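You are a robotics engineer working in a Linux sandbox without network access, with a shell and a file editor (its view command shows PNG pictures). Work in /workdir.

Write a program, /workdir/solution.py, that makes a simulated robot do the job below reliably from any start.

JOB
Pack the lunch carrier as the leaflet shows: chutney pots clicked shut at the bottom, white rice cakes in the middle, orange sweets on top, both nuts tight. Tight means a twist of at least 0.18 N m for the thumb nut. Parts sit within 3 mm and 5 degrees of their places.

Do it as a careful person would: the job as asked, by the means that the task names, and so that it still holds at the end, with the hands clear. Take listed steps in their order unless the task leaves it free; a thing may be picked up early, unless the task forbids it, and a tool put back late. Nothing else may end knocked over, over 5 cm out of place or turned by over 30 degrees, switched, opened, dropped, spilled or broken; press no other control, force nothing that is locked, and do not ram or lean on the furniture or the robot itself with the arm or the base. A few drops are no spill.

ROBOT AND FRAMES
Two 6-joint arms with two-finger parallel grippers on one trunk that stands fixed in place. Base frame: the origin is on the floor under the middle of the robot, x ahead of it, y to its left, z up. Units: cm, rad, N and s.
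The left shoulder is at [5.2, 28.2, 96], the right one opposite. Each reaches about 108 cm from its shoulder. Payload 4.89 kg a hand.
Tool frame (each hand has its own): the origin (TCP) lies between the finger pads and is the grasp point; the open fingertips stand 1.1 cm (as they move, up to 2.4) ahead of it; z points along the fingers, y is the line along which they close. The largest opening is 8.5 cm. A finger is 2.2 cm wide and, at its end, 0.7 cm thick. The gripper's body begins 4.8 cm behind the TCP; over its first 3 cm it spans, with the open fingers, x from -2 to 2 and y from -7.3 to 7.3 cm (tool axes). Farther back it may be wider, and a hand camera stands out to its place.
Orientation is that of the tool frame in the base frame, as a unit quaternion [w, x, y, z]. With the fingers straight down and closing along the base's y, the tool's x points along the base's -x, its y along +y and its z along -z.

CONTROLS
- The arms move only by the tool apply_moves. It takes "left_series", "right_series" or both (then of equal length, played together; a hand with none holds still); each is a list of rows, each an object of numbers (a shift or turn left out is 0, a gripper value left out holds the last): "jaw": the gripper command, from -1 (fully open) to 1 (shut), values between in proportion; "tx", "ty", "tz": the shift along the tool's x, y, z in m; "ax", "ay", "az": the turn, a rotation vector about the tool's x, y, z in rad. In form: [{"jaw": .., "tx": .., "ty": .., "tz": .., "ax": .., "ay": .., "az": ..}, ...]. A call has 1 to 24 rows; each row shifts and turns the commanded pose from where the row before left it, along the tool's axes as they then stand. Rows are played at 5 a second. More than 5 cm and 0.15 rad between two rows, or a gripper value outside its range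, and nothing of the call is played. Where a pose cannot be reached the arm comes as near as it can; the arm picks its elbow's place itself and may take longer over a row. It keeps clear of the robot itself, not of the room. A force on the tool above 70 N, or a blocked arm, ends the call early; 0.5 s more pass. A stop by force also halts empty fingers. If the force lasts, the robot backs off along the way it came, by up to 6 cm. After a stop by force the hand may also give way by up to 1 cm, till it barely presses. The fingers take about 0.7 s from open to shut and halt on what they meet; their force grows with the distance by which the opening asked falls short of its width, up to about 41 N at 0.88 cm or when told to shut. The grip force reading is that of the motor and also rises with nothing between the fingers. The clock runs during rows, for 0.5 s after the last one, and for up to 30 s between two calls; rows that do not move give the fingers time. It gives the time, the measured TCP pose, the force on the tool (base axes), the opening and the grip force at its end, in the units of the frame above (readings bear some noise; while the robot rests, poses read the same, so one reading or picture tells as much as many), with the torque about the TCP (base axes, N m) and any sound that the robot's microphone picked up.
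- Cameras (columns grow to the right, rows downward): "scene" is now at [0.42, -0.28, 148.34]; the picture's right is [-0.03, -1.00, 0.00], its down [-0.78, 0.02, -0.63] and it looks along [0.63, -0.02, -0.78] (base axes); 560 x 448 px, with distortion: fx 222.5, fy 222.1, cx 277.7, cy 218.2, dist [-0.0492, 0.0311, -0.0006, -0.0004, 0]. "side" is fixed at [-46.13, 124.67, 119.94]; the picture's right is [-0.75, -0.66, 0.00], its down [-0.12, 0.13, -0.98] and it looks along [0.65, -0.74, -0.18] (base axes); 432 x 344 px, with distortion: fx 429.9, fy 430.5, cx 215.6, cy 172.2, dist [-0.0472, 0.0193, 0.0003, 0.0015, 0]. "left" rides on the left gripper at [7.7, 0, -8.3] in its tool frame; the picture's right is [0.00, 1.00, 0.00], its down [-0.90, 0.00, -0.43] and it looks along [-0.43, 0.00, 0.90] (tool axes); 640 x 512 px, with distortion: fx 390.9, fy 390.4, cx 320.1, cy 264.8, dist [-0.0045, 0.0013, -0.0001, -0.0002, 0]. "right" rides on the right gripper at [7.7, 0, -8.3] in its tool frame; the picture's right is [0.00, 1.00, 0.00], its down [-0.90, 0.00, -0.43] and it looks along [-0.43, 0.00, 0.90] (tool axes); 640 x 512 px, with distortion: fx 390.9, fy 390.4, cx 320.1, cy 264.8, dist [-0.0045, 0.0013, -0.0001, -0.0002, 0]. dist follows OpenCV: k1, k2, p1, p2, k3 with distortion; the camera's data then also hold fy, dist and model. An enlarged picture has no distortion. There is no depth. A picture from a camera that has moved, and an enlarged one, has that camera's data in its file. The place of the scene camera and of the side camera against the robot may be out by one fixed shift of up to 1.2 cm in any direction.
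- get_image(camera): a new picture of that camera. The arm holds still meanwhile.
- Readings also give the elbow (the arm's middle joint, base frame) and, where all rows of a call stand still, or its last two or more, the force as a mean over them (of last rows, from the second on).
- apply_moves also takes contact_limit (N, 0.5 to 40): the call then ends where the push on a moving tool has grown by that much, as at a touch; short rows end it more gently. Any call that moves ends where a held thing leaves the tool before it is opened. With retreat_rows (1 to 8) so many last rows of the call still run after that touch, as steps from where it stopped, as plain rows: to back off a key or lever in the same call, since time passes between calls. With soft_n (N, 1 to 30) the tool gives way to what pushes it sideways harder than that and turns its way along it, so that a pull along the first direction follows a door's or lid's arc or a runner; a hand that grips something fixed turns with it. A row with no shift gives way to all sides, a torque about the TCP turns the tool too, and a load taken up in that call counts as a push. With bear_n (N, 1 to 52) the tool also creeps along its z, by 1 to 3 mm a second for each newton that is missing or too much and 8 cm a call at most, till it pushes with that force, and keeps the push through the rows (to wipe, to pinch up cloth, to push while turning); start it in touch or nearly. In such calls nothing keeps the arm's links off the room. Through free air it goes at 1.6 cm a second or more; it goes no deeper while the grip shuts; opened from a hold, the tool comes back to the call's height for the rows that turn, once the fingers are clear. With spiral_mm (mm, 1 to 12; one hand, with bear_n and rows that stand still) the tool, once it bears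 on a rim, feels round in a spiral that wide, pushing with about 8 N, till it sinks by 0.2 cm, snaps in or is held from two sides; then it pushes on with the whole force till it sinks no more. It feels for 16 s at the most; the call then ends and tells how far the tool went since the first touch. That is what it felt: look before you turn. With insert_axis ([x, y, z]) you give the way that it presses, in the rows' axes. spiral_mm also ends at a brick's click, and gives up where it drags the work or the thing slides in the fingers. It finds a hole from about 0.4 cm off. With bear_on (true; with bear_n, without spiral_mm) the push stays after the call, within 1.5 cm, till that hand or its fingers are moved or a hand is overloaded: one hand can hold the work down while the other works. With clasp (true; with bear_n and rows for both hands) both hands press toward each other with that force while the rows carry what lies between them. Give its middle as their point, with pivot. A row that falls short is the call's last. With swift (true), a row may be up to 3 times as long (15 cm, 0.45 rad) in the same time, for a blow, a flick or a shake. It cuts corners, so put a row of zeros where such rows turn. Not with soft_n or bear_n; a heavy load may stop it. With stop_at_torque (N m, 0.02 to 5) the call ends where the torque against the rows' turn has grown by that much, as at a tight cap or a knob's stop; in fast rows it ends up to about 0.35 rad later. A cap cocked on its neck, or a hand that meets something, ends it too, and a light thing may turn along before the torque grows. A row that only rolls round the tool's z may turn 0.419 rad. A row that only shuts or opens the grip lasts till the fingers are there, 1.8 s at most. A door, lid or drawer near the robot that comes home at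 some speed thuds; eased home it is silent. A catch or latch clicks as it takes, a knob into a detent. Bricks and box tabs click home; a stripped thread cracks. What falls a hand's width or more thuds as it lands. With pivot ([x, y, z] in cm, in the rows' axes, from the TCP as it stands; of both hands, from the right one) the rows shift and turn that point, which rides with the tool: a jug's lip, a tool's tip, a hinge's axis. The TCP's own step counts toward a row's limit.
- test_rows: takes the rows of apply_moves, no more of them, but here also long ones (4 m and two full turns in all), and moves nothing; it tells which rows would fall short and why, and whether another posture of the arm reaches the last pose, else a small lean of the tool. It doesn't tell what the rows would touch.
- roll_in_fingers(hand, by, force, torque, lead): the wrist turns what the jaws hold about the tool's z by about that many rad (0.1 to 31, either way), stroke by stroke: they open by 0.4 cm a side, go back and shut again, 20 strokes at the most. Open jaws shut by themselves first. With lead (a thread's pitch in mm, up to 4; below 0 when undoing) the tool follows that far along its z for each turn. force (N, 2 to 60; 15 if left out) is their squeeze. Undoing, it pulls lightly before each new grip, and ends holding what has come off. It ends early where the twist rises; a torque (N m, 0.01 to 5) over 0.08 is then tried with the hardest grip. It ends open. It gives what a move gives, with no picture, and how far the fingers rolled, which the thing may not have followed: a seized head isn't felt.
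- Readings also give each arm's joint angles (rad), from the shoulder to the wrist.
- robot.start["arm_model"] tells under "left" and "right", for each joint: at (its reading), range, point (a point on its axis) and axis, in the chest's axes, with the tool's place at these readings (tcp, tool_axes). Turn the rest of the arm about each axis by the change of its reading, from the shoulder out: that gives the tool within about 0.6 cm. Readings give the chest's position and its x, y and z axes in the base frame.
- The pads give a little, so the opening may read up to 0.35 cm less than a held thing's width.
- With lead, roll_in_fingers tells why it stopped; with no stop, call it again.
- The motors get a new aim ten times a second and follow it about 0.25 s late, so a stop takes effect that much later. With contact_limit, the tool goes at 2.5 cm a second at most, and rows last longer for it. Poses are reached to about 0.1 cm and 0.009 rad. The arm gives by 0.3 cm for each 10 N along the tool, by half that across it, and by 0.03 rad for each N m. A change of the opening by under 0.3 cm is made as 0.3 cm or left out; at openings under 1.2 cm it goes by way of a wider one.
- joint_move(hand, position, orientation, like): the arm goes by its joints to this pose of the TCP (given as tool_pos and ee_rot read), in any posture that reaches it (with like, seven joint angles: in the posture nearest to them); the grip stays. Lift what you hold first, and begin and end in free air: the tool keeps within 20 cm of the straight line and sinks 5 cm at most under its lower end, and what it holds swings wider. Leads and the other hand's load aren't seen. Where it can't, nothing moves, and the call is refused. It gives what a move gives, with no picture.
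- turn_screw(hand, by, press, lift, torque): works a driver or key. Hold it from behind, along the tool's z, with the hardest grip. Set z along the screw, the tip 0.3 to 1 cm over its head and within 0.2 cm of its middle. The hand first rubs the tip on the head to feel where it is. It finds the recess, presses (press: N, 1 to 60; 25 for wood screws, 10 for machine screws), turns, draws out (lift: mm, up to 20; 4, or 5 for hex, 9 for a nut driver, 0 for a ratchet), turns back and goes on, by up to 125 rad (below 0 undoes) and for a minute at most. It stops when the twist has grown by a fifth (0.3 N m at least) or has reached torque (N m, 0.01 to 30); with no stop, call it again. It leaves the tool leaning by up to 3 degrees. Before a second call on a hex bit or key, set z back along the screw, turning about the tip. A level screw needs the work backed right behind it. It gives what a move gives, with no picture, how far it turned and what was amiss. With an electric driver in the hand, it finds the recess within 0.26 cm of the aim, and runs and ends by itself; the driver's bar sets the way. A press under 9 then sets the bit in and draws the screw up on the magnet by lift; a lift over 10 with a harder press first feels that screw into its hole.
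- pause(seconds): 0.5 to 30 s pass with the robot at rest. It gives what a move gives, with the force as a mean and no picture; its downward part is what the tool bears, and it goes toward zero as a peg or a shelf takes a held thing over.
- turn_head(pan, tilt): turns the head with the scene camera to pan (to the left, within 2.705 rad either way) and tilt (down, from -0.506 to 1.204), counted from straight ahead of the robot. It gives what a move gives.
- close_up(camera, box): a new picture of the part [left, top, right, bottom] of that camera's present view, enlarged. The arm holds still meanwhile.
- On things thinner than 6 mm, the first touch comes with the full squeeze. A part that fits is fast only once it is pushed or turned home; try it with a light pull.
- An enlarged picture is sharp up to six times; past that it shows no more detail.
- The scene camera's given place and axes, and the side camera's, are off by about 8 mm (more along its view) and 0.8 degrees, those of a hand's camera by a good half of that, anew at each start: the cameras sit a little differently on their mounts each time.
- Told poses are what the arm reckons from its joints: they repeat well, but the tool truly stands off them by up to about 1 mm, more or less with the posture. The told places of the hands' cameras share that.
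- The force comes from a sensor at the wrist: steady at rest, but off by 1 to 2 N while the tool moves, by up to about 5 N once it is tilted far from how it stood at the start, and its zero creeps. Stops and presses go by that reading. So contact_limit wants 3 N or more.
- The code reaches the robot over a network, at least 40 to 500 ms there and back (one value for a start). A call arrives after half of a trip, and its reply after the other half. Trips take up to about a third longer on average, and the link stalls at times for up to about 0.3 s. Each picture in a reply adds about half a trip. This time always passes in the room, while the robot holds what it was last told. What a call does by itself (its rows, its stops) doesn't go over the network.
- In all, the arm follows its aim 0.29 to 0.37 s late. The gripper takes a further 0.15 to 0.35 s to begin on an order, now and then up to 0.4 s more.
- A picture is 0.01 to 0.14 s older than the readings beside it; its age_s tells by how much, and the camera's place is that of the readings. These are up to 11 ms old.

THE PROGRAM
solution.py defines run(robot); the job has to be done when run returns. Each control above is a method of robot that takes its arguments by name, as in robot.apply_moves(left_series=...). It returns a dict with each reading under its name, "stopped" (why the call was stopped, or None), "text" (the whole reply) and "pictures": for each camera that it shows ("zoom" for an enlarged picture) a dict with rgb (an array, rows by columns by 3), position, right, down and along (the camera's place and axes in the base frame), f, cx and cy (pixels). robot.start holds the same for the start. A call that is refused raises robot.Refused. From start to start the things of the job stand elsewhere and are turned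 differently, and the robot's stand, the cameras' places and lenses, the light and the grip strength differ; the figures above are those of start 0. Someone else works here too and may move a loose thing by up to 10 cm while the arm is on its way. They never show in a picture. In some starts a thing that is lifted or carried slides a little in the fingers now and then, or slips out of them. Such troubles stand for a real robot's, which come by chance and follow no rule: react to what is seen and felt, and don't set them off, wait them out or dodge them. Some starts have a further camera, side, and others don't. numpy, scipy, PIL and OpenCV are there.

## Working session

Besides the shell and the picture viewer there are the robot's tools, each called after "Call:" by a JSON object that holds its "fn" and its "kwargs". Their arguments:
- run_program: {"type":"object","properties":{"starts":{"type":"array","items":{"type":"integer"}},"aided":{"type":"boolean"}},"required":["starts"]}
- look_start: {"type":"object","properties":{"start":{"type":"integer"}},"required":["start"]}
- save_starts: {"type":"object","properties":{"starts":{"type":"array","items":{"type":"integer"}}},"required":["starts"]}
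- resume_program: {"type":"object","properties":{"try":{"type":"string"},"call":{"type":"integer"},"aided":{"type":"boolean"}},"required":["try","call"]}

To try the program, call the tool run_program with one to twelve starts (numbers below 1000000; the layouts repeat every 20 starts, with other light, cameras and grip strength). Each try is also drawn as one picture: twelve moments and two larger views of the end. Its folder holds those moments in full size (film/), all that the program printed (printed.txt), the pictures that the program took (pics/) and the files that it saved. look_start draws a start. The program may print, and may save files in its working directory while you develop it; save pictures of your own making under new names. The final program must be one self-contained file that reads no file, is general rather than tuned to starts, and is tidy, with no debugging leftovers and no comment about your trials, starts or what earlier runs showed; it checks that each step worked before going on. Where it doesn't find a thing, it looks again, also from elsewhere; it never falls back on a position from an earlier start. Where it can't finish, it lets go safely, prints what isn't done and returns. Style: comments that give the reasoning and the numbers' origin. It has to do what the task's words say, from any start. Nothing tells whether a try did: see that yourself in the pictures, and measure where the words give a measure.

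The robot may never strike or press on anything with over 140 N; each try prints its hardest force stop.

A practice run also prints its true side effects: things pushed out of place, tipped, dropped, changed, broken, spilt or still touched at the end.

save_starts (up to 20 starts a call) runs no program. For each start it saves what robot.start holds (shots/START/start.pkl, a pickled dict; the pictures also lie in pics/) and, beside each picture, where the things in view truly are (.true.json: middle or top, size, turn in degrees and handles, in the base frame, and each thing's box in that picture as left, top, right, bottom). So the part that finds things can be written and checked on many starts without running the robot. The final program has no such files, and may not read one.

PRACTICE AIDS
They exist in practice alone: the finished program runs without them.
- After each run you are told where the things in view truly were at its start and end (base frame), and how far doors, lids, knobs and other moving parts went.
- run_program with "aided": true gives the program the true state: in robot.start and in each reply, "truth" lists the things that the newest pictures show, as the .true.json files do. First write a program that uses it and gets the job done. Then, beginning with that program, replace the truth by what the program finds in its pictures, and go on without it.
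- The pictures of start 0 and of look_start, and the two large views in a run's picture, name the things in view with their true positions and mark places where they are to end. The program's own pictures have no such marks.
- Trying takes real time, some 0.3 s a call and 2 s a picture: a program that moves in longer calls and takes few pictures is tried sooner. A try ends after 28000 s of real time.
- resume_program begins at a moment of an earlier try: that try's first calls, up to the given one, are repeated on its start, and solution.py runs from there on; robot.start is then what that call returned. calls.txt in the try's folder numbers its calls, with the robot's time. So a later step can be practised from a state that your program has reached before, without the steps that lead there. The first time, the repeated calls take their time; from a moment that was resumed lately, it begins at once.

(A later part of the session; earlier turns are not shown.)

```bash
cd /workdir && ls && wc -l src/* && head -c 5000 runs/050_start45/log.txt
```

```text
dev
pics
runs
shots
solution.py
src
start0
tmp
   81 src/a_head.py
  178 src/b_parts.py
  293 src/c_vision.py
  123 src/c_vsearch.py
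  163 src/d_arm.py
  195 src/e_plan.py
  266 src/f_job.py
  445 src/g_pack.py
 1744 total
   0    0.0 PREPARE
   1    1.1      turn_ r {'pan': 0.0, 'tilt': 0.9} [63.98, -34.29, 106.08] F [-0.1, 0.2, -0.2] Mz -0.01 w 8.53 g 0.0  
   4    7.2 CALIBRATE
  22   40.1   mount [-0.06  0.41 -0.33] z 73.98861519076607
  22   40.1 CALIBRATE
  41   75.8   mount [ 0.42 -0.03 -0.13] z 74.0248501873978
  41   75.8 TAKE_STOCK
  41   75.8   found 17 leaflet[80.4  7.6 74. ] tray[ 76.  -28.8  74. ] tin[ 57.7 -12.9  74. ] tin[54.3 16.8 74. ] tin[38.8  4.9 74. ] frame[68.5  1.7 74. ] carrier lid[ 92.6 -16.2  74. ] pot lid[79.3 -9.7 74. ] pot lid[84.1 -4.1 74. ] sweet[ 85.3 -31.1  74.4] sweet[ 78.3 -37.4  74.4] rice cake[ 78.9 -26.1  74.4] rice cake[ 73.  -31.5  74.4] chutney pot[ 66.6 -28.4  74.4] chutney pot[ 75.1 -18.7  74.4] thumb nut[63.  26.9 74. ] thumb nut[67.2 30.9 74. ]
  41   75.8   plan pot lid [79.26 -9.71] cost 0.93 right lean -0 yaw 70 -> 28 [68.51  1.71 92.01] 0.3s
  41   75.8   plan pot lid [84.07 -4.14] cost 0.92 right lean -0 yaw 60 -> 28 [68.51  1.71 92.01] 0.2s
  41   75.8 PUT 1
  41   75.8   plan tin [ 57.66 -12.86] cost 0.18 left lean -0 yaw -43 -> -42 [68.51  1.71 74.61] 0.0s
  41   75.8   plan tin [54.26 16.82] cost 0.18 left lean -0 yaw -39 -> -42 [68.51  1.71 74.61] 0.0s
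  41   75.8   plan tin [38.83  4.91] cost 0.20 left lean -0 yaw 12 -> -42 [68.51  1.71 74.61] 0.0s
  42  107.9      apply l  [37.79, 43.38, 111.06] F [-0.2, -0.1, 0.5] Mz -0.01 w 2.52 g 0.2  
  47  121.7   fit reach tin q 0.92 moved [-0.05  0.05 -0.01] [ 0.  0. -0.] err [ 0.07 -0.03 -0.01] tilt 0 yaw -0.1
  51  128.5      apply l {'contact_limit': 5} [53.6, -17.31, 78.56] F [-0.4, -1.0, 1.2] Mz 0.0 w 2.52 g 0.1  
  52  130.1      apply l  [53.6, -17.31, 78.57] F [-0.8, -0.6, 1.6] Mz 0.0 w 0.43 g 40.0  
  53  130.1   fit check_hold tin q 0.87 moved [-0.02 -0.    0.  ] [ 0.  0. -0.] err [-0.01 -0.05  0.01] tilt 0 yaw -0.1
  53  130.1   fit check_hold tin q 0.86 moved [-0.02 -0.02 -0.02] [-0.1 -0.1 -0.1] err [ 0.   -0.04 -0.02] tilt 0 yaw -0.1
  56  135.6   fit check_hold tin q 0.88 moved [ 0.01 -0.05  0.  ] [0. 0. 0.] err [ 0.04 -0.03  0.02] tilt 0 yaw 0.3
  56  135.6   fit check_hold tin q 0.88 moved [ 0.01 -0.06 -0.01] [-0.1 -0.1  0.1] err [ 0.05 -0.03  0.  ] tilt 0 yaw 0.3
  57  135.6   fit follow_carrier frame q 1.00 moved [ 0.02 -0.01  0.  ] [0.  0.  0.1] err [ 0.01 -0.01  0.01] tilt 0 yaw 0.4
  61  143.2      apply l {'contact_limit': 4} [64.55, -2.83, 90.87] F [0.3, -0.3, -0.3] Mz -0.01 w 0.43 g 39.8  
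  62  143.2   fit check_hold tin q 0.87 moved [0.02 0.02 0.  ] [ 0.  -0.   0.1] err [ 0.05 -0.03  0.01] tilt 0 yaw 0.3
  62  143.2   fit check_hold tin q 0.86 moved [ 0.02 -0.   -0.03] [-0.2 -0.1  0. ] err [ 0.06 -0.02 -0.02] tilt 0 yaw 0.3
  66  152.9      apply l {'contact_limit': 4} [64.58, -2.79, 79.56] F [-0.3, -0.7, 0.1] Mz 0.01 w 0.43 g 39.4  
  67  155.6      apply l {'contact_limit': 3} [64.6, -2.8, 79.14] F [0.0, -0.1, 1.7] Mz -0.02 w 0.43 g 39.2  the force on the tool changed by as much as was as
  68  157.0      apply l  [64.6, -2.8, 79.14] F [-0.1, -0.3, 1.0] Mz -0.02 w 1.58 g 0.1  
  71  164.9      apply l  [70.87, 3.98, 99.21] F [0.5, -1.1, 0.8] Mz -0.04 w 8.53 g 0.1  
  72  164.9   fit confirm tin q 0.94 moved [0.03 0.12 0.04] [ 0.   0.  -0.1] err [0.02 0.06 0.05] tilt 0 yaw 0.3
  72  164.9   fit inspect frame q 1.00 moved [0.03 0.03 0.  ] [ 0.   0.  -0.2] err [ 0.05 -0.01  0.01] tilt 0 yaw 0.2
  72  164.9   placed 0 1
  72  164.9 PUT 2
  72  164.9   plan chutney pot [ 66.56 -28.41] cost 1.48 right lean -0 yaw -50 -> 48 [70.58  3.97 75.01] 0.1s
  72  164.9   plan chutney pot [ 75.15 -18.74] cost 1.83 right lean -0 yaw 40 -> 48 [70.58  3.97 75.01] 0.1s
  73  167.2      apply r  [37.52, -43.52, 110.08] F [-0.6, 0.2, -0.7] Mz 0.01 w 5.44 g 0.0  
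  77  178.1   fit reach chutney pot q 1.00 c 0.63 moved [ 0.   -0.07  0.  ] [ 0.  0. -0.] err [0.01 0.03 0.06] tilt 0
  81  184.9      apply r {'contact_limit': 5} [66.48, -28.39, 77.65] F [-0.9, 0.3, -0.4] Mz 0.0 w 5.44 g 0.1  
  82  186.7      apply r  [66.48, -28.39, 77.66] F [-0.7, 0.2, -0.4] Mz 0.01 w 3.96 g 20.3  
  83  186.7   fit check_hold chutney pot q 1.00 c 0.15 moved [0.05 0.06 0.  ] [ 0.  0. -0.] err [-0.02  0.03  0.06] tilt 0
  83  186.7   fit check_hold chutney pot q 1.00 c 0.16 moved [0.03 0.05 0.03] [ 0.  0. -0.] err [-0.04  0.05  0.09] tilt 0
  87  195.8   fit check_hold chutney pot q 0.86 c 0.93 moved [ 0.03 -0.01  0.  ] [-0.  0.  0.] err [0.09 0.05 0.01] tilt 0
  87  195.8   fit check_hold chutney pot q 0.86 c 0.93 moved [-0.01 -0.    0.05] [-0.  0.  0.] err [0.06 0.03 0.06] tilt 0
  88  195.8   fit follow_carrier tin q 0.95 moved [-0.02 -0.    0.03] [ 0.  0. -0.] err [0.   0.07 0.03] tilt 0 yaw 0.2
  92  203.4      apply r {'contact_limit': 4} [70.5, 3.82, 79.33] F [-0.4, 0.5, -0.4] Mz 0.01 w 3.96 g 20.1  
  93  203.4   fit check_hold chutney pot q 0.94 c 0.83 moved [ 0.02 -0.02  0.  ] [0. 0. 0.] err [0.02 0.06 0.03] tilt 0
  93  203.4   fit check_hold chutney pot q 0.94 c 0.83 moved [-0.02 -0.02  0.05] [0. 0. 0.] err [-0.02  0.03  0.08] tilt 0
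```

```bash
cd /workdir && cat src/g_pack.py
```

```text
# ---------------------------------------------------------------- handling things

LEANS = np.radians((0, 10, -10, 20, -20, 30, -30, 40, -40, 50, -50))
IN_HAND = {TIN: (0.2, 0.1, 0.3, 0.02, 0.04, 0.02), LID: (0.2, 0.2, 0.3, 0.03, 0.03, 0.03),
           HANDLE: (0.25, 0.08, 0.3, 0.02, 0.04, 0.01)}


class Hands(Bench):

    def reach(self, arm, part, grip, grasp):
        """Brings the open fingers round the part, after a last look from just above it."""
        above = 5.0 if isinstance(grip, Pinch) else max(part.kind.height + 2, 5.5) - grip.tip
        freedom = (0.1, 0.1, 0.1, 0, 0, 0) if isinstance(grip, Pinch) else flat(part.kind)
        arm.jaws(grip.wide)
        self.go(arm, withdrawn(part.T @ grasp, above))
        supposed = part.T
        if not self.see(part, arm.look(0.5), freedom) and not isinstance(grip, Pinch) or apart(part.T, supposed) > 0.6:
            raise Trouble(f"the {part.kind.name} is not where it was")
        arm.settle(withdrawn(part.T @ grasp, above))
        way = (part.T @ grasp - withdrawn(part.T @ grasp, above))[:3, 3]
        goal = pose(way) @ arm.aim
        if arm.move(goal, step=0.5, feel=5) and np.linalg.norm((arm.aim - goal)[:3, 3]) > 0.4:
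            raise Trouble(f"the fingers met something on the way to the {part.kind.name}")

    def pick(self, arm, part, grip, grasp):
        self.reach(arm, part, grip, grasp)
        for asked in grip.asked - 0.05 * np.arange(5):
            # Food is gripped no harder than needed. The jaws make no small steps, so they start afresh.
            arm.jaws(max(asked, 0))
            if arm.read("gripper_force") > 1.0:
                break
            arm.jaws(grip.loose)
        arm.grip = grip
        if not arm.holding:
            raise Trouble(f"the fingers missed the {part.kind.name}")
        arm.held, arm.held_at, arm.taken_from = part, inv(arm.pose) @ part.T, part.T
        self.check_hold(arm, play=0.5)      # the closing fingers push the part to their middle
        arm.move(raised(arm.aim, 2), step=0.7)

    def check_hold(self, arm, play=0.15):
        """Measures how the part sits in the fingers now. So close up, half the pixels are plenty,
        and faint edges in the hand's shadow stand out better. One picture tells little about
        depth, so a slide is believed only where it fits clearly better than a firm hold."""
        part = arm.held
        if not arm.holding:
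            raise Trouble(f"the {part.kind.name} has slipped out")
        if isinstance(arm.grip, Pinch):
            return
        views, others = [arm.look(0.5)], [other for other in self.parts if other is not part]
        firm, slid = (Part(part.kind, part.T, part.kind.held) for _ in range(2))
        agreed, fit = max((locate(firm, views, play * flat(part.kind), others), firm),
                          (locate(slid, views, IN_HAND.get(part.kind, (0.06, 0.04, 0.3, 0, 0, 0)), others) - 0.07, slid), key=first)
        if agreed > SEEN:
            part.T, arm.held_at = fit.T, inv(arm.pose) @ fit.T

    def lower(self, arm, goal, height):
        """Sets the held part down by feel. The arm stops late, so the last stretch is slow. An early
        touch within 0.9 cm may come from a slide in the fingers; the next look decides."""
        part = arm.held
        arm.settle(raised(goal @ inv(arm.held_at), height), arm.held_at[:3, 3])
        if not arm.sink(height - 0.4, feel=4):
            arm.sink(0.55, feel=3, step=0.08)
        if part.T[2, 3] - goal[2, 3] > 0.9:
            raise Trouble(f"the {part.kind.name} does not go down")

    def let_go(self, arm, rise):
        self.parts.remove(arm.held)
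        self.last_seen, arm.held = arm.held.middle, None
        arm.jaws(arm.grip.loose)
        arm.move(withdrawn(arm.aim, rise), step=1.5)

    def set_down(self, arm, goal):
        part = arm.held
        self.go(arm, raised(goal @ inv(arm.held_at), 5.5))
        self.check_hold(arm)
        self.lower(arm, goal, 5.5)
        self.let_go(arm, 6)
        self.parts.append(Part(part.kind, goal))

    def free_spots(self, part):
        """Poses on the near side of the table with the most room all round."""
        grid = plan_grid(self.table.T[:2, 3], self.table.kind.radius, self.table.T[2, 3], 3.0).reshape(-1, 3)
        grid = grid[(grid[:, 0] < self.table.T[0, 3] - 5) & (self.table.distance(grid) < 0.01)]
        spots = np.array([level(p, yaw) for p in grid for yaw in np.arange(0, part.kind.period + 0.01, np.pi / 8)])
        points = part.kind.bulk[::3] @ spots[:, :3, :3].transpose(0, 2, 1) + spots[:, None, :3, 3]
        room = [-2 * self.table.beside(points)]
        room += [other.beside(points) - 5 * (other.kind in (FRAME, LEAFLET)) for other in self.parts if other is not part]
        room = np.min(room, axis=(0, 2))
        return [spots[k] for k in np.argsort(-room)[:4] if room[k] > 2]

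    def set_aside(self, part, limit):
        """Takes a part to a free spot, if that is less awkward than limit; tells whether it did."""
        goals = [T for spot in self.free_spots(part) for T in alike(part.kind, spot)]
        cost, arm, start, grasp, goal = plan_transfer(self.arms, part, goals, self.obstacles, LEANS)
        if cost < limit:
            part.T = start
            self.pick(arm, part, GRIPS[part.kind], grasp)
            self.set_down(arm, goal)
        return cost < limit

    def rescue(self, part):
        cost, arm, grip, grasp, goal = plan_rescue(self.arms, part, self.free_spots(part), self.obstacles)
        if np.isinf(cost):
            raise Trouble(f"no way to take hold of the {part.kind.name}")
        self.pick(arm, part, grip, grasp)
        self.set_down(arm, goal)

    def clear_ground(self):
        """Moves what the growing carrier would fence in, such as the handle that lies between it
        and the leaflet. Spots are scarce until the first tin is on, so what can wait for that does."""
        full = Part(Kind("carrier", [block(ROD_TOP - 1 if self.tier else TIN.height + 0.6, 6.2)]), self.placed[0].T)
        for part in self.loose:
            if apart(part.T, full.T) < 18:
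                later = plan_transfer(self.arms, part, alike(part.kind, raised(full.T, ROD_TOP + 3)), self.obstacles + [full], LEANS)[0]
                if later > 1.5:
                    self.set_aside(part, later - 1)

    def empty_hand(self, arm):
        """Puts back what the hand holds, or else sets it down on what is under it, and backs off."""
        if arm.held and arm.holding:
            try:
                return self.set_down(arm, arm.taken_from)
            except Trouble:
                if arm.held and arm.holding:
                    arm.sink(arm.held.middle[2] - self.table.T[2, 3], feel=4, step=0.3)
        rise = 5 if arm.posture(raised(arm.aim, 5)[None], np.zeros((0, 4)))[0] > 1 else 0
        if arm.held:
            self.let_go(arm, rise)
        else:
            arm.jaws(min(arm.width + 0.6, OPEN))
            arm.move(withdrawn(arm.aim, rise), step=1.5)


# ---------------------------------------------------------------- the job

FEELING_ROUND = [pose(), *all_round(0, y=0.15)[::6], pose()]
# A nut takes just under six turns down to the handle. The nuts lie outside the tins' rim, so one alone would
# tip the lid, and the other would shake the food in grinding it flat: both are first run just short of home.
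STROKES, STROKE = 18, 2.07
# N m. The first must be reached and is over the 0.18 asked for by twice the reading's noise; the second
# is the aim, as far as the fingers do not slip.
SNUG, FIRM = 0.23, 0.32
HOLD_DOWN = 25      # N, some three times the carrier's weight


class Packer(Hands):

    def __init__(self, robot):
        super().__init__(robot)
        self.attempts = dict.fromkeys(STEPS, 0)
        self.fastened = set()   # steps whose pot lid has clicked or whose nut is run down
        self.to_tighten = [15, 14]

    def seat(self, step):
        """Where the part of this step is to go. What it sits on may itself be a millimetre out; making up
        for half of that leaves it near its place on both counts. A shut lid takes its pot along."""
        kind, base, offset = STEPS[step]
        under = self.placed[base].T
        share = 1 if kind is CAP and step in self.fastened else 0.5
        return (pose(share * (self.seat(base) - under)[:3, 3]) @ under if base else under) @ level(offset)

    def accept(self, step, part):
        """Counts the part as placed if it sits well within the 3 mm allowed: half of that at first, a little
        more with each new attempt. The rods see to it for what is threaded on them. A fastened part sits
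        lower than it was set down."""
        kind, base, _ = STEPS[step]
        off = inv(self.seat(step)) @ part.T
        allowed = np.clip(0.11 + 0.04 * self.attempts[step], 0.15, 0.25) if base else 0.7
        if (part.kind is kind and np.hypot(*off[:2, 3]) < allowed and -0.9 < off[2, 3] < 0.25
                and not (kind.period and abs(wrap(heading(off), kind.period)) > 0.08)):
            self.placed[step] = part
        return step in self.placed

    def confirm(self, step, view):
        """Looks for the part of this step at its place, unless all of its kind are known to be elsewhere."""
        kind = STEPS[step][0]
        part = self.placed.pop(step, Part(kind, self.seat(step)))
        self.parts = [other for other in self.parts if other.kind is not kind or np.linalg.norm(other.middle - part.middle) > 0.7]
        if len(self.all(kind)) < kind.count and self.see(part, view, flat(kind)):
            self.parts.append(part)
            self.accept(step, part)
        return step in self.placed

    def inspect(self):
        """Looks down on the carrier, and notes which parts of the open tier are in their places;
        tells whether the carrier is there."""
        frame, view = self.placed[0], None
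        for arm in sorted(self.arms, key=lambda arm: arm.parked):
            yaw = heading(arm.aim @ FINGERS_DOWN)
            yaw += wrap(heading(frame.T) + np.pi / 2 - yaw, np.pi)      # a rod on either side of the fingers
            view = view or self.view(arm, carry(frame.T, (0, 0, ROD_TOP)), 21, yaw, -0.44)
        if not view:
            raise Trouble("no hand gets over the carrier")
        contents = list(itertools.takewhile(lambda step: not STEPS[step][0].period, range(self.tier + 1, len(STEPS) + 1)))
        # The lid has much the outline of the open tin: what tells is that it hides the contents.
        covered = self.next_step and self.next_step not in contents and not any(
            self.see(self.placed[step], view, flat(STEPS[step][0]) / 6) for step in contents[-2:])
        seen = covered and self.confirm(self.next_step, view)
        if not seen and (seen := self.follow_carrier(view, FLAT / 2)):
            for step in reversed(contents):
                hidden = step in self.placed and STEPS[step][0] is POT and any(
                    apart(cap.T, self.placed[step].T) < 2 for cap in self.all(CAP))
                if STEPS[step][1] in self.placed and not hidden:
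                    self.confirm(step, view)
        # The eyelets have a millimetre of play on the rods, so these are measured by themselves.
        return self.see(frame, view, FLAT / 3) or seen

    def survey(self, yaw):
        """Looks at everything afresh, and closely at what has come to lie somewhere new."""
        before = self.loose
        views = [view for arm in self.arms for view in self.overview(arm, yaw)]
        self.take_stock(views)
        for part in self.loose:
            if not any(old.kind is part.kind and apart(old.T, part.T) < 0.5 for old in before):
                self.examine(part)
        seen = self.inspect()
        for kind in GRIPS:
            if len(self.all(kind)) < kind.count:
                self.parts.append(Search(kind, views, self.parts, self.table).find(self.last_seen, 10)[1])
                self.examine(self.parts[-1])
        if not seen and not any(apart(part.T, self.placed[0].T) < ROD_X for part in self.loose):
            raise Trouble("the carrier is not in sight")

    def fetch(self, kind, seat):
        """Picks up a loose part of this kind in a grasp that suits the seat: one that lies in or on
        something if there is one, else the handiest. Where that is hard, the part is set down on
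        a free spot first, and taken anew."""
        for last_chance in (False, True):
            parts = [part for part in self.loose if part.kind is kind]
            if not parts:
                raise Trouble(f"no {kind.name} in sight")
            parts = [part for part in parts if part.T[2, 3] > self.stand(kind, part.T)[2, 3] + 0.25] or parts
            plans = [(*plan_transfer(self.arms, part, alike(kind, seat), self.obstacles, LEANS[:5]), part) for part in parts]
            cost, arm, start, grasp, goal, part = min(plans, key=first)
            if cost < 4 or last_chance or apart(part.T, seat) < 1 or not self.set_aside(part, cost - 1):
                break
        if np.isinf(cost):
            self.rescue(part)
            raise Trouble(f"the {kind.name} had to be freed first")
        part.T = start
        self.pick(arm, part, GRIPS[kind], grasp)
        return arm, goal

    def put(self, step):
        """Takes the part over its place, aims by a picture that shows both, and sets it down."""
        kind, base, _ = STEPS[step]
        if kind is NUT:
            self.fastened.discard(step)
        arm, goal = self.fetch(kind, self.seat(step))
        turn = inv(self.seat(step)) @ goal
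        if base == 0:   # high enough to show the rods' tips, then just over them
            rods = self.placed[0].T[2, 3] + ROD_TOP - goal[2, 3]
            high, low = rods + (3.5 if kind is NUT else 2.5), rods + 0.7 - (3.4 if kind is TIN else 0)
        else:
            high, low = self.placed[self.tier].T[2, 3] + TIN.height + 2 - goal[2, 3], (1.6 if kind is CAP else 1.0)
        aside = pose((-3 if kind is LID else 0, 0, 0))      # right over the carrier, the lid would hide it
        self.go(arm, raised(goal @ inv(arm.held_at), high) @ aside)
        self.check_hold(arm)
        view = arm.look()
        if not self.follow_carrier(view, (0.12, 0.12, 0, 0, 0, 0.003)):
            raise Trouble("the carrier is not where it was")
        if base != self.tier:
            self.see(self.placed[base], view, (0.05, 0.05, 0, 0, 0, 0))
        arm.settle(raised(self.seat(step) @ turn @ inv(arm.held_at), high), arm.held_at[:3, 3])
        if arm.sink(high - low, feel=4):
            raise Trouble(f"the {kind.name} met something over its place")
        self.check_hold(arm)
        for shift in FEELING_ROUND if kind is NUT else FEELING_ROUND[:1]:
            self.lower(arm, self.seat(step) @ turn @ shift, low)
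            if arm.held.T[2, 3] - goal[2, 3] < 0.22:    # a nut that stands on the rod's tip is 0.4 too high
                break
        self.let_go(arm, 7)
        self.attempts[step] += 1
        self.inspect()
        if step not in self.placed and not any(apart(part.T, goal) < 1 for part in self.loose):
            raise Trouble(f"the {kind.name} is not in its place")

    def press_shut(self, cap):
        """Presses on the middle of the lid with the shut fingers, no harder than it takes."""
        arm = self.busy
        arm.jaws(0)
        on_top = hand_pose(carry(cap.T, (0, 0, CAP.height + fingertip(0))), heading(arm.aim @ FINGERS_DOWN))
        self.go(arm, raised(on_top, 3))
        arm.settle(raised(on_top, 0.5))
        for force in (25, 40):
            arm.sink(2.7, feel=force, step=0.12)
            arm.move(raised(on_top, 0.5), step=0.5)
            if "snap" in arm.heard:
                return
        raise Trouble("the pot lid did not click")

    def hold_down(self, arm, tool):
        """Presses the carrier onto the table. Left alone it rocks at each new grip on a nut, which makes
        the food creep out of its places, and it turns along with a nut that comes tight."""
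        arm.jaws(0)
        self.go(arm, raised(tool, 3))
        arm.settle(raised(tool, 0.5))
        wanted, along = arm.force + (0, 0, HOLD_DOWN), tool[:3, 2]
        if not arm.sink(1.1, feel=3, step=0.08):
            raise Trouble("the handle is not where it was")
        for _ in range(3):      # the arm gives by 0.015 cm per N across the tool, and by twice that along it
            missing = wanted - arm.force
            arm.move(pose(-0.015 * (missing + along * (along @ missing))) @ arm.aim, step=0.2)
        if wanted[2] - arm.force[2] > HOLD_DOWN / 2:
            raise Trouble("the fingers have slid off the handle")
        arm.pressing = True

    def grip_nut(self, arm, width):
        arm.jaws(width)
        if not arm.holding:
            raise Trouble("the fingers missed the thumb nut")

    def run_down(self, arm, nut):
        """Screws the nut down with a light grip. After each stroke the hand follows it down, and gives
        way to the rod's sideways push, which brings it onto the rod's axis."""
        for _ in range(STROKES):
            push = -arm.force
            self.grip_nut(arm, arm.grip.width - 0.2)
            push += arm.force
            home = arm.twist(STROKE, 0.3, stop_at_torque=SNUG / 2)
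            push += arm.force
            arm.jaws(arm.grip.loose)
            if home:
                return
            shift = pose((*0.006 * (push - arm.force)[:2], -PITCH * STROKE / (2 * np.pi)))
            arm.twist(-STROKE)
            arm.move(shift @ arm.aim)
            nut.T = shift @ nut.T

    def tighten(self, arm):
        """Turns the nut on in small steps and reads the twist at rest, since it peaks in motion. Weak
        fingers slip from rib to rib of the knurl (eight steps), so they give up one rib after it is snug."""
        twists = []
        for _ in range(4):
            free = arm.read("moment")[2]
            self.grip_nut(arm, 0)
            for _ in range(20):
                arm.twist(STROKE / 20, 0.04)
                twists.append(arm.read("moment")[2] - free)
                if twists[-1] > FIRM or max(twists[:-9], default=0) > SNUG:
                    return arm.jaws(arm.grip.loose)
            arm.jaws(arm.grip.loose)
            arm.twist(-STROKE)
        raise Trouble("the thumb nut does not come tight")

    @contextlib.contextmanager
    def both_hands(self, nut, point):
        """Gives an arm whose open fingers stand round the nut, while the other presses down on point."""
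        plans = []
        for arm in self.arms:
            cost, _, start, grasp, _ = plan_transfer([arm], nut, alike(NUT, nut.T), self.obstacles, [0])
            if np.isfinite(cost):
                extra, hold = plan_hold(self.other(arm), point, arm, start @ grasp, self.obstacles)
                plans.append((cost + extra, arm, start, grasp, hold))
        if np.isinf(min(map(first, plans), default=np.inf)):
            raise Trouble("the hands do not both get at the carrier")
        _, arm, nut.T, grasp, hold = min(plans, key=first)
        helper, arm.grip = self.other(arm), GRIPS[NUT]
        self.hold_down(helper, hold)
        try:
            self.reach(arm, nut, arm.grip, grasp)
            arm.jaws(arm.grip.loose)
            arm.twist(-STROKE / 2)
            yield arm
            arm.move(raised(arm.aim, 5), step=1.5)
            self.park(arm)
        finally:
            helper.pressing = False
            helper.move(raised(hold, 0.5), step=0.2)

    def advance(self):
        """Does the next thing that the job needs."""
        fallen = [part for part in self.loose if tilt(part.T) > 0.02]
        unfastened = [step for step, part in self.placed.items() if part.kind in (CAP, NUT) and step not in self.fastened]
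        if fallen:
            self.rescue(max(fallen, key=lambda part: part.middle[2]))
            if not self.examine(self.parts[-1]):
                raise Trouble("what was set down has rolled away")
        elif unfastened:
            part = self.placed[unfastened[0]]
            if part.kind is CAP:
                self.press_shut(part)
            else:
                bar = carry(self.placed[self.tier].T, (0, 0, 5.1))
                with self.both_hands(part, bar + (bar - part.middle) * (0.2, 0.2, 0)) as arm:
                    self.run_down(arm, part)
            self.fastened.add(unfastened[0])
            if not self.inspect():
                raise Trouble("the carrier is not where it was")
        elif self.next_step:
            if any(self.accept(self.next_step, part) for part in self.loose):   # it has fallen into place
                return
            for arm in self.arms:
                arm.heard = ""
            if STEPS[self.next_step][0] is TIN:
                self.clear_ground()
            self.put(self.next_step)
        else:
            # A finger on the handle falsifies the feel of a nut that bears on it, so it goes on the other nut.
            nut = self.placed[self.to_tighten[0]]
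            other = max(self.all(NUT), key=lambda part: apart(part.T, nut.T))
            with self.both_hands(nut, carry(other.T, (0, 0, NUT.height))) as arm:
                self.tighten(arm)
            del self.to_tighten[0]

    def undone(self):
        return ([f"placing a {kind.name} (step {step})" for step, (kind, _, _) in STEPS.items() if step not in self.placed]
                + [f"fastening a {kind.name} (step {step})" for step, (kind, _, _) in STEPS.items()
                   if kind in (CAP, NUT) and step not in self.fastened]
                + [f"tightening a thumb nut (step {step})" for step in self.to_tighten])

    def pack(self):
        """After any trouble the hand is emptied and the table looked over, each time from other sides."""
        disturbed, fewest, tries = False, len(self.undone()), 0
        while self.undone() and tries < 10:
            try:
                if disturbed and self.busy:
                    self.empty_hand(self.busy)
                if disturbed or not self.placed:
                    (self.survey if self.placed else self.prepare)(0.8 * wrap(tries, 3))
                disturbed = False
                self.advance()
            except (Trouble, self.robot.Refused) as trouble:
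                print(f"Trouble: {trouble}.")
                disturbed = True
            left = len(self.undone())
            fewest, tries = min(fewest, left), 0 if left < fewest else tries + 1

    def stand_back(self):
        for arm in (self.busy, self.other(self.busy)) if self.busy else ():
            try:
                if arm.held:
                    self.empty_hand(arm)
                self.park(arm)
            except (Trouble, self.robot.Refused) as trouble:
                print(f"The {arm.side} hand could not be drawn back: {trouble}.")


def run(robot):
    packer = Packer(robot)
    packer.pack()
    packer.stand_back()
    print(f"Not done: {', '.join(packer.undone())}." if packer.undone() else "The carrier is packed.")
```

```bash
cd /workdir && cat src/f_job.py
```

```text
# ---------------------------------------------------------------- the workplace

FLAT = np.array([0.3, 0.3, 0, 0, 0, 0.05])      # how far a standing thing may be from where it is thought
SEEN = 0.5                                      # agreement above which a thing counts as seen

# The leaflet's steps: what goes on, onto the part of which step (0 is the frame), and where on it.
STEPS = dict(enumerate([
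    (TIN, 0, (0, 0, 0.6)), (POT, 1, (0, WELL_Y, FLOOR)), (POT, 1, (0, -WELL_Y, FLOOR)),
    (CAP, 2, (0, 0, 1.9)), (CAP, 3, (0, 0, 1.9)),
    (TIN, 0, (0, 0, 4.7)), (CAKE, 6, (0, WELL_Y, FLOOR)), (CAKE, 6, (0, -WELL_Y, FLOOR)),
    (TIN, 0, (0, 0, 8.8)), (SWEET, 9, (0, WELL_Y, FLOOR)), (SWEET, 9, (0, -WELL_Y, FLOOR)),
    (LID, 0, (0, 0, 12.8)), (HANDLE, 0, (0, 0, 13.6)), (NUT, 0, (ROD_X, 0, 14.6)), (NUT, 0, (-ROD_X, 0, 14.6))], 1))


def flat(kind):
    return FLAT * ((6, 1, 1, 1, 1, 0.4) if kind is LEAFLET else (1, 1, 1, 1, 1, kind.period > 0))


def viewpoint(target, yaw, lean, distance):
    """The tool pose at which the hand's camera has the target in its middle."""
    return hand_pose(target, yaw, lean) @ pose(-np.array([7.7, 0, -8.3]) - distance * np.array([-0.43, 0, 0.9]))


class Bench:
    """What stands where, and the two arms that move among it."""

    def __init__(self, robot):
        self.robot = robot
        self.arms = [Arm(robot, "left"), Arm(robot, "right")]
        self.table, self.walls = None, []
        self.parts = []     # all that has been found
        self.placed = {}    # those that make up the carrier so far, by their step
        self.last_seen = None
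        self.busy = None    # the arm that was sent somewhere last

    def all(self, kind):
        return [part for part in self.parts if part.kind is kind]

    @property
    def loose(self):
        return [part for part in self.parts if part.kind in GRIPS and part not in self.placed.values()]

    @property
    def tier(self):
        """The step of the uppermost part that is threaded on both rods, or that of the frame."""
        return max(step for step, part in self.placed.items() if part.kind.period)

    @property
    def next_step(self):
        return min(set(STEPS) - set(self.placed), default=None)

    @property
    def obstacles(self):
        return [self.table, *self.walls, *self.parts]

    def air(self, height):
        """The space just over the table, as a thing to keep out of."""
        return Part(Kind("air", [block(height, half=self.table.kind.blocks[0][2:4])]), self.table.T)

    def set_table(self, table):
        """The table stands in a corner. Behind its far left edge is a wall, from which a light switch
        stands out; behind its far right edge is a counter with a kettle on it. The arms stand on a
        shelf, 16 cm under their shoulders."""
        shelf = Kind("shelf", [block(0, half=(14, 60), at=(7, 0), bottom=-8)])
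        self.table, self.walls = table, [Part(shelf, raised(level(self.robot.start["chest position"]), -16))]
        half = np.array(table.kind.blocks[0][2:4])
        for outward in np.diag(-np.sign(inv(table.T)[:2, 3])):
            steps = [(-2.5, 200)] if table.T[1, :2] @ outward > 0 else [(0.5, 19), (5, 200)]
            slabs = [block(top, half=100 - 80 * np.abs(outward), at=outward * (half + 20 + gap)) for gap, top in steps]
            self.walls.append(Part(Kind("wall", slabs), table.T))

    # ---- moving about

    def other(self, arm):
        return self.arms[arm is self.arms[0]]

    def travel(self, arm, goal, height=3.5):
        """Takes the hand to goal, crossing no lower than height, above the low things on the table."""
        other, hub = self.other(arm), self.table.T[:3, 3] + (-22, 0.2 * arm.base[1], 32)
        obstacles = self.obstacles + [self.air(height)] + ([] if other.parked else [other.bulk(other.aim, hand_spheres(other.width))])
        way = plan_path(arm, goal, arm.width, obstacles, hub)
        self.busy, arm.parked = arm, False
        arm.move(*way, step=3.0 if arm.held else 4.5)
        if np.linalg.norm((arm.aim - arm.pose)[:3, 3]) > 0.25:      # stops shift the commanded pose of both arms
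            arm.aim = arm.pose

    def go(self, arm, goal, height=3.5):
        """Like travel, but the other arm makes room first, unless it is holding something down."""
        if not self.other(arm).pressing:
            self.park(self.other(arm))
        self.travel(arm, goal, height)

    def rest(self, arm):
        return hand_pose(self.table.T[:3, 3] + (-38, 1.05 * arm.base[1], 36), 0)

    def park(self, arm):
        if not arm.parked:
            self.travel(arm, self.rest(arm))
            arm.parked = True

    def view(self, arm, target, distance, yaw, lean, height=3.5):
        """A picture of target from the clear pose nearest to this yaw and lean, or None."""
        choices = np.array(list(itertools.product(np.radians(np.arange(-180, 180, 15)), np.radians((-25, -12, 0, 12, 25)))))
        poses = np.array([viewpoint(target, *choice, distance) for choice in choices])
        cost = awkwardness(arm, poses, OPEN, self.obstacles + [self.air(height)], margin=2.0)
        cost += wrap(choices[:, 0] - yaw) ** 2 + 10 * (choices[:, 1] - lean) ** 2
        if np.isinf(cost.min()):
            return None
        self.go(arm, poses[cost.argmin()], height)
        if arm.width < OPEN - 0.3:
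            arm.jaws(OPEN)
        return arm.look()

    # ---- finding things

    def overview(self, arm, yaw):
        """Pictures of the table's middle and of its quarters on this arm's side, from above
        everything that stands on it."""
        half = np.array(self.table.kind.blocks[0][2:4])
        targets = [carry(self.table.T, (*(half * share), 0)) for share in
                   ((0, 0), (0.5, 0.5), (0.5, -0.5), (-0.5, -0.5), (-0.5, 0.5))]
        views = [self.view(arm, target, 47, yaw, -0.3, LEAFLET.height - 2) for target in sorted(targets, key=lambda p: -p[0])
                 if (target - self.table.T[:3, 3])[1] * np.sign(arm.base[1]) > -10]
        if not any(views):
            raise Trouble(f"the {arm.side} hand does not get over the table")
        return [view for view in views if view]

    def calibrate(self, arm, yaw):
        """Finds how the hand's camera truly sits, and the table's height, from the tins seen from
        all round. Threading the rods needs about a millimetre; the told mount is out by up to ten."""
        arm.camera = Camera()
        views = self.overview(arm, yaw)
        arm.camera.table_tint = learn_table_tint(views, self.table)
        tins = [Part(TIN, T) for _, T in propose(TIN, views, self.table, TIN.count)]
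        freedom = (1, 1, 2, 0, 0, 0.2)
        adjust(tins, views, freedom, (12, 9, 6, 4, 3, 2), cameras=[arm.camera])
        tins = [tin for tin in tins if agreement(tin, views) > SEEN]
        if not tins:
            raise Trouble("no tin in sight")
        nearest = min(tins, key=lambda tin: tin.T[0, 3])
        ahead = arm.bearing(nearest.T)
        for turn, lean in ((-2.1, 0), (-1.0, 0.2), (0, -0.44), (1.0, 0), (2.1, 0)):
            views.append(self.view(arm, carry(nearest.T, (0, 0, 4)), 29, ahead + turn, lean, ROD_TOP + 1))
        views = [view for view in views if view]
        for reaches in ((12, 9, 6, 4), (3, 2, 1.5, 1.5)):
            adjust(tins, views, freedom, reaches, cameras=[arm.camera])
            for view in views:
                view.mask_fingers()
        if agreement(nearest, views) < 0.65:
            raise Trouble(f"the pictures of the {arm.side} camera do not agree")
        return views, np.mean([tin.T[2, 3] for tin in tins])

    def prepare(self, yaw):
        """Finds the table and all that is on it; another yaw gives other points of view."""
        self.robot.turn_head(pan=yaw / 3, tilt=0.9)
        # The usual 75 cm of a table serve until its height has been measured.
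        self.set_table(find_table([View(self.robot.get_image(camera="scene")["pictures"]["scene"], Camera())], 75.0))
        self.parts, self.busy = [], None
        for arm in self.arms:
            arm.move(raised(arm.aim, max(0, self.rest(arm)[2, 3] - 4 - arm.aim[2, 3])), self.rest(arm))
            arm.parked = True
        (left, left_z), (right, right_z) = (self.calibrate(arm, yaw) for arm in self.arms)
        self.set_table(find_table(left + right, (left_z + right_z) / 2))
        self.take_stock(left + right)
        self.last_seen = self.table.T[:3, 3]

    def stand(self, kind, T):
        """The pose T, at the height of what lies under it: the tray's floor or the table."""
        on_tray = kind in GRIPS and any(tray.beside(T[:3, 3]) < 0 for tray in self.all(TRAY))
        return level((*T[:2, 3], self.table.T[2, 3] + FLOOR * on_tray), heading(T))

    def take_stock(self, views):
        """Finds the carrier and then all loose things afresh."""
        if self.placed:
            self.find_carrier(views)
        self.parts = list(self.placed.values())
        for kind in KINDS:
            wanted = kind.count - len(self.all(kind))
            rated = []
            for score, T in propose(kind, views, self.table, kind.count + 3) if wanted else ():
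                part = Part(kind, self.stand(kind, T))
                rated.append((locate(part, views, flat(kind), self.parts), score, part))
            for agreed, score, part in sorted(rated, key=lambda r: -r[0] - r[1]):
                taken = in_leaflet(kind, part.middle, self.parts) or any(
                    apart(part.T, other.T) < min(kind.radius, other.kind.radius) / 2 for other in self.parts if other.kind is not TRAY)
                if agreed > SEEN and agreed + score > 1 and not taken and len(self.all(kind)) < kind.count:
                    self.parts.append(part)
        if not self.placed:
            if not self.all(FRAME):
                raise Trouble("the frame is not in sight")
            # The far rod is counted first: fewer grasps reach it, so it gets the choice of both nuts.
            frame = self.placed[0] = self.all(FRAME)[0]
            frame.T = level(frame.T[:3, 3], wrap(heading(frame.T), np.pi))

    def find_carrier(self, views):
        """Finds it by its uppermost disc, which may be one that has just slid down the rods. Its height
        tells that disc from a loose one, or else the rods do. If something covers it, it is left as it was."""
        frame = self.placed[0]
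        discs = [part for _, part in sorted(self.placed.items()) if part.kind in (FRAME, TIN, LID)][-1:]
        discs += [Part(kind, frame.T @ level(offset))
                  for step, (kind, _, offset) in STEPS.items() if step == self.next_step and kind in (TIN, LID)]
        rated = [(SEEN, np.eye(4))]
        for disc in discs:
            height = disc.T[2, 3] - self.table.T[2, 3]
            for _, T in [(0, disc.T)] + propose(disc.kind, views, Part(self.table.kind, raised(self.table.T, height)), 5):
                # A moved carrier is taken to have turned by less than a quarter turn.
                found = Part(disc.kind, level(T[:3, 3], heading(disc.T) + wrap(heading(T) - heading(disc.T), np.pi)))
                rest = [Part(part.kind, found.T @ inv(disc.T) @ part.T) for part in self.placed.values() if part is not disc]
                agreed = locate(found, views, FLAT, rest)
                shift = found.T @ inv(disc.T)
                if height < 3:
                    agreed = min(agreed, locate(Part(FRAME, shift @ frame.T, BARE_RODS), views, FLAT / 4, [found]))
                rated.append((agreed, shift))
        self.shift_carrier(max(rated, key=first)[1])

    def shift_carrier(self, shift):
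        for part in self.placed.values():
            part.T = shift @ part.T

    def see(self, part, view, freedom):
        """Whether a close picture shows the part near its supposed pose; if so, that is brought up
        to date. A wide part's size in the picture shows the millimetre by which the camera's height
        is out, so its height is left free for the fit. A nut in the hand's shadow shows only half of
        its edges. An open pot has the outline of its lid and a well that of a sweet, but not the colour."""
        supposed, kind = part.T, part.kind
        agreed = locate(part, [view], np.add(freedom, (0, 0, 0.1 * (kind in (TIN, LID)), 0, 0, 0)), self.parts)
        if not freedom[2]:
            part.T = raised(part.T, supposed[2, 3] - part.T[2, 3])
        if agreed > (0.35 if kind is NUT else 0.6) and (kind not in (CAP, SWEET) or colour_share(part, view) > 0.2):
            return True
        part.T = supposed
        return False

    def follow_carrier(self, view, freedom):
        """Brings the pose of the whole carrier up to date by a close picture of its top part."""
        top = self.placed[self.tier]
        supposed = top.T
        seen = self.see(top, view, freedom)
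        shift, top.T = top.T @ inv(supposed), supposed
        self.shift_carrier(shift)
        return seen

    def close_views(self, part):
        """Pictures of a part from above and from around it, by the arm that is nearer."""
        arm = min(self.arms, key=lambda arm: np.linalg.norm(arm.base - part.middle))
        views = [self.view(arm, part.middle, 19 + 1.5 * part.kind.radius, arm.bearing(part.T) + yaw, lean)
                 for yaw, lean in ((-2.0, 0.2), (-0.6, 0.44), (0.4, -0.44), (1.7, 0.3))]
        return [view for view in views if view]

    def examine(self, part):
        """Finds out how a part really lies that may have fallen; tells whether it is there at all."""
        kind, views = part.kind, self.close_views(part)
        self.parts.remove(part)
        if not views:
            return False
        rating, part = Search(kind, views, self.parts, self.table).find(part.middle, 0.7 + 0.25 * kind.radius)
        if rating < 0.2:    # what mirror images and shadows can reach
            return False
        if tilt(part.T) * kind.radius < 0.25:
            upright = level(part.middle - (0, 0, kind.height / 2), heading(part.T))
            standing = self.stand(kind, upright)
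            part = Part(kind, standing if upright[2, 3] - standing[2, 3] < 0.25 else upright)
        self.parts.append(part)
        return True
```

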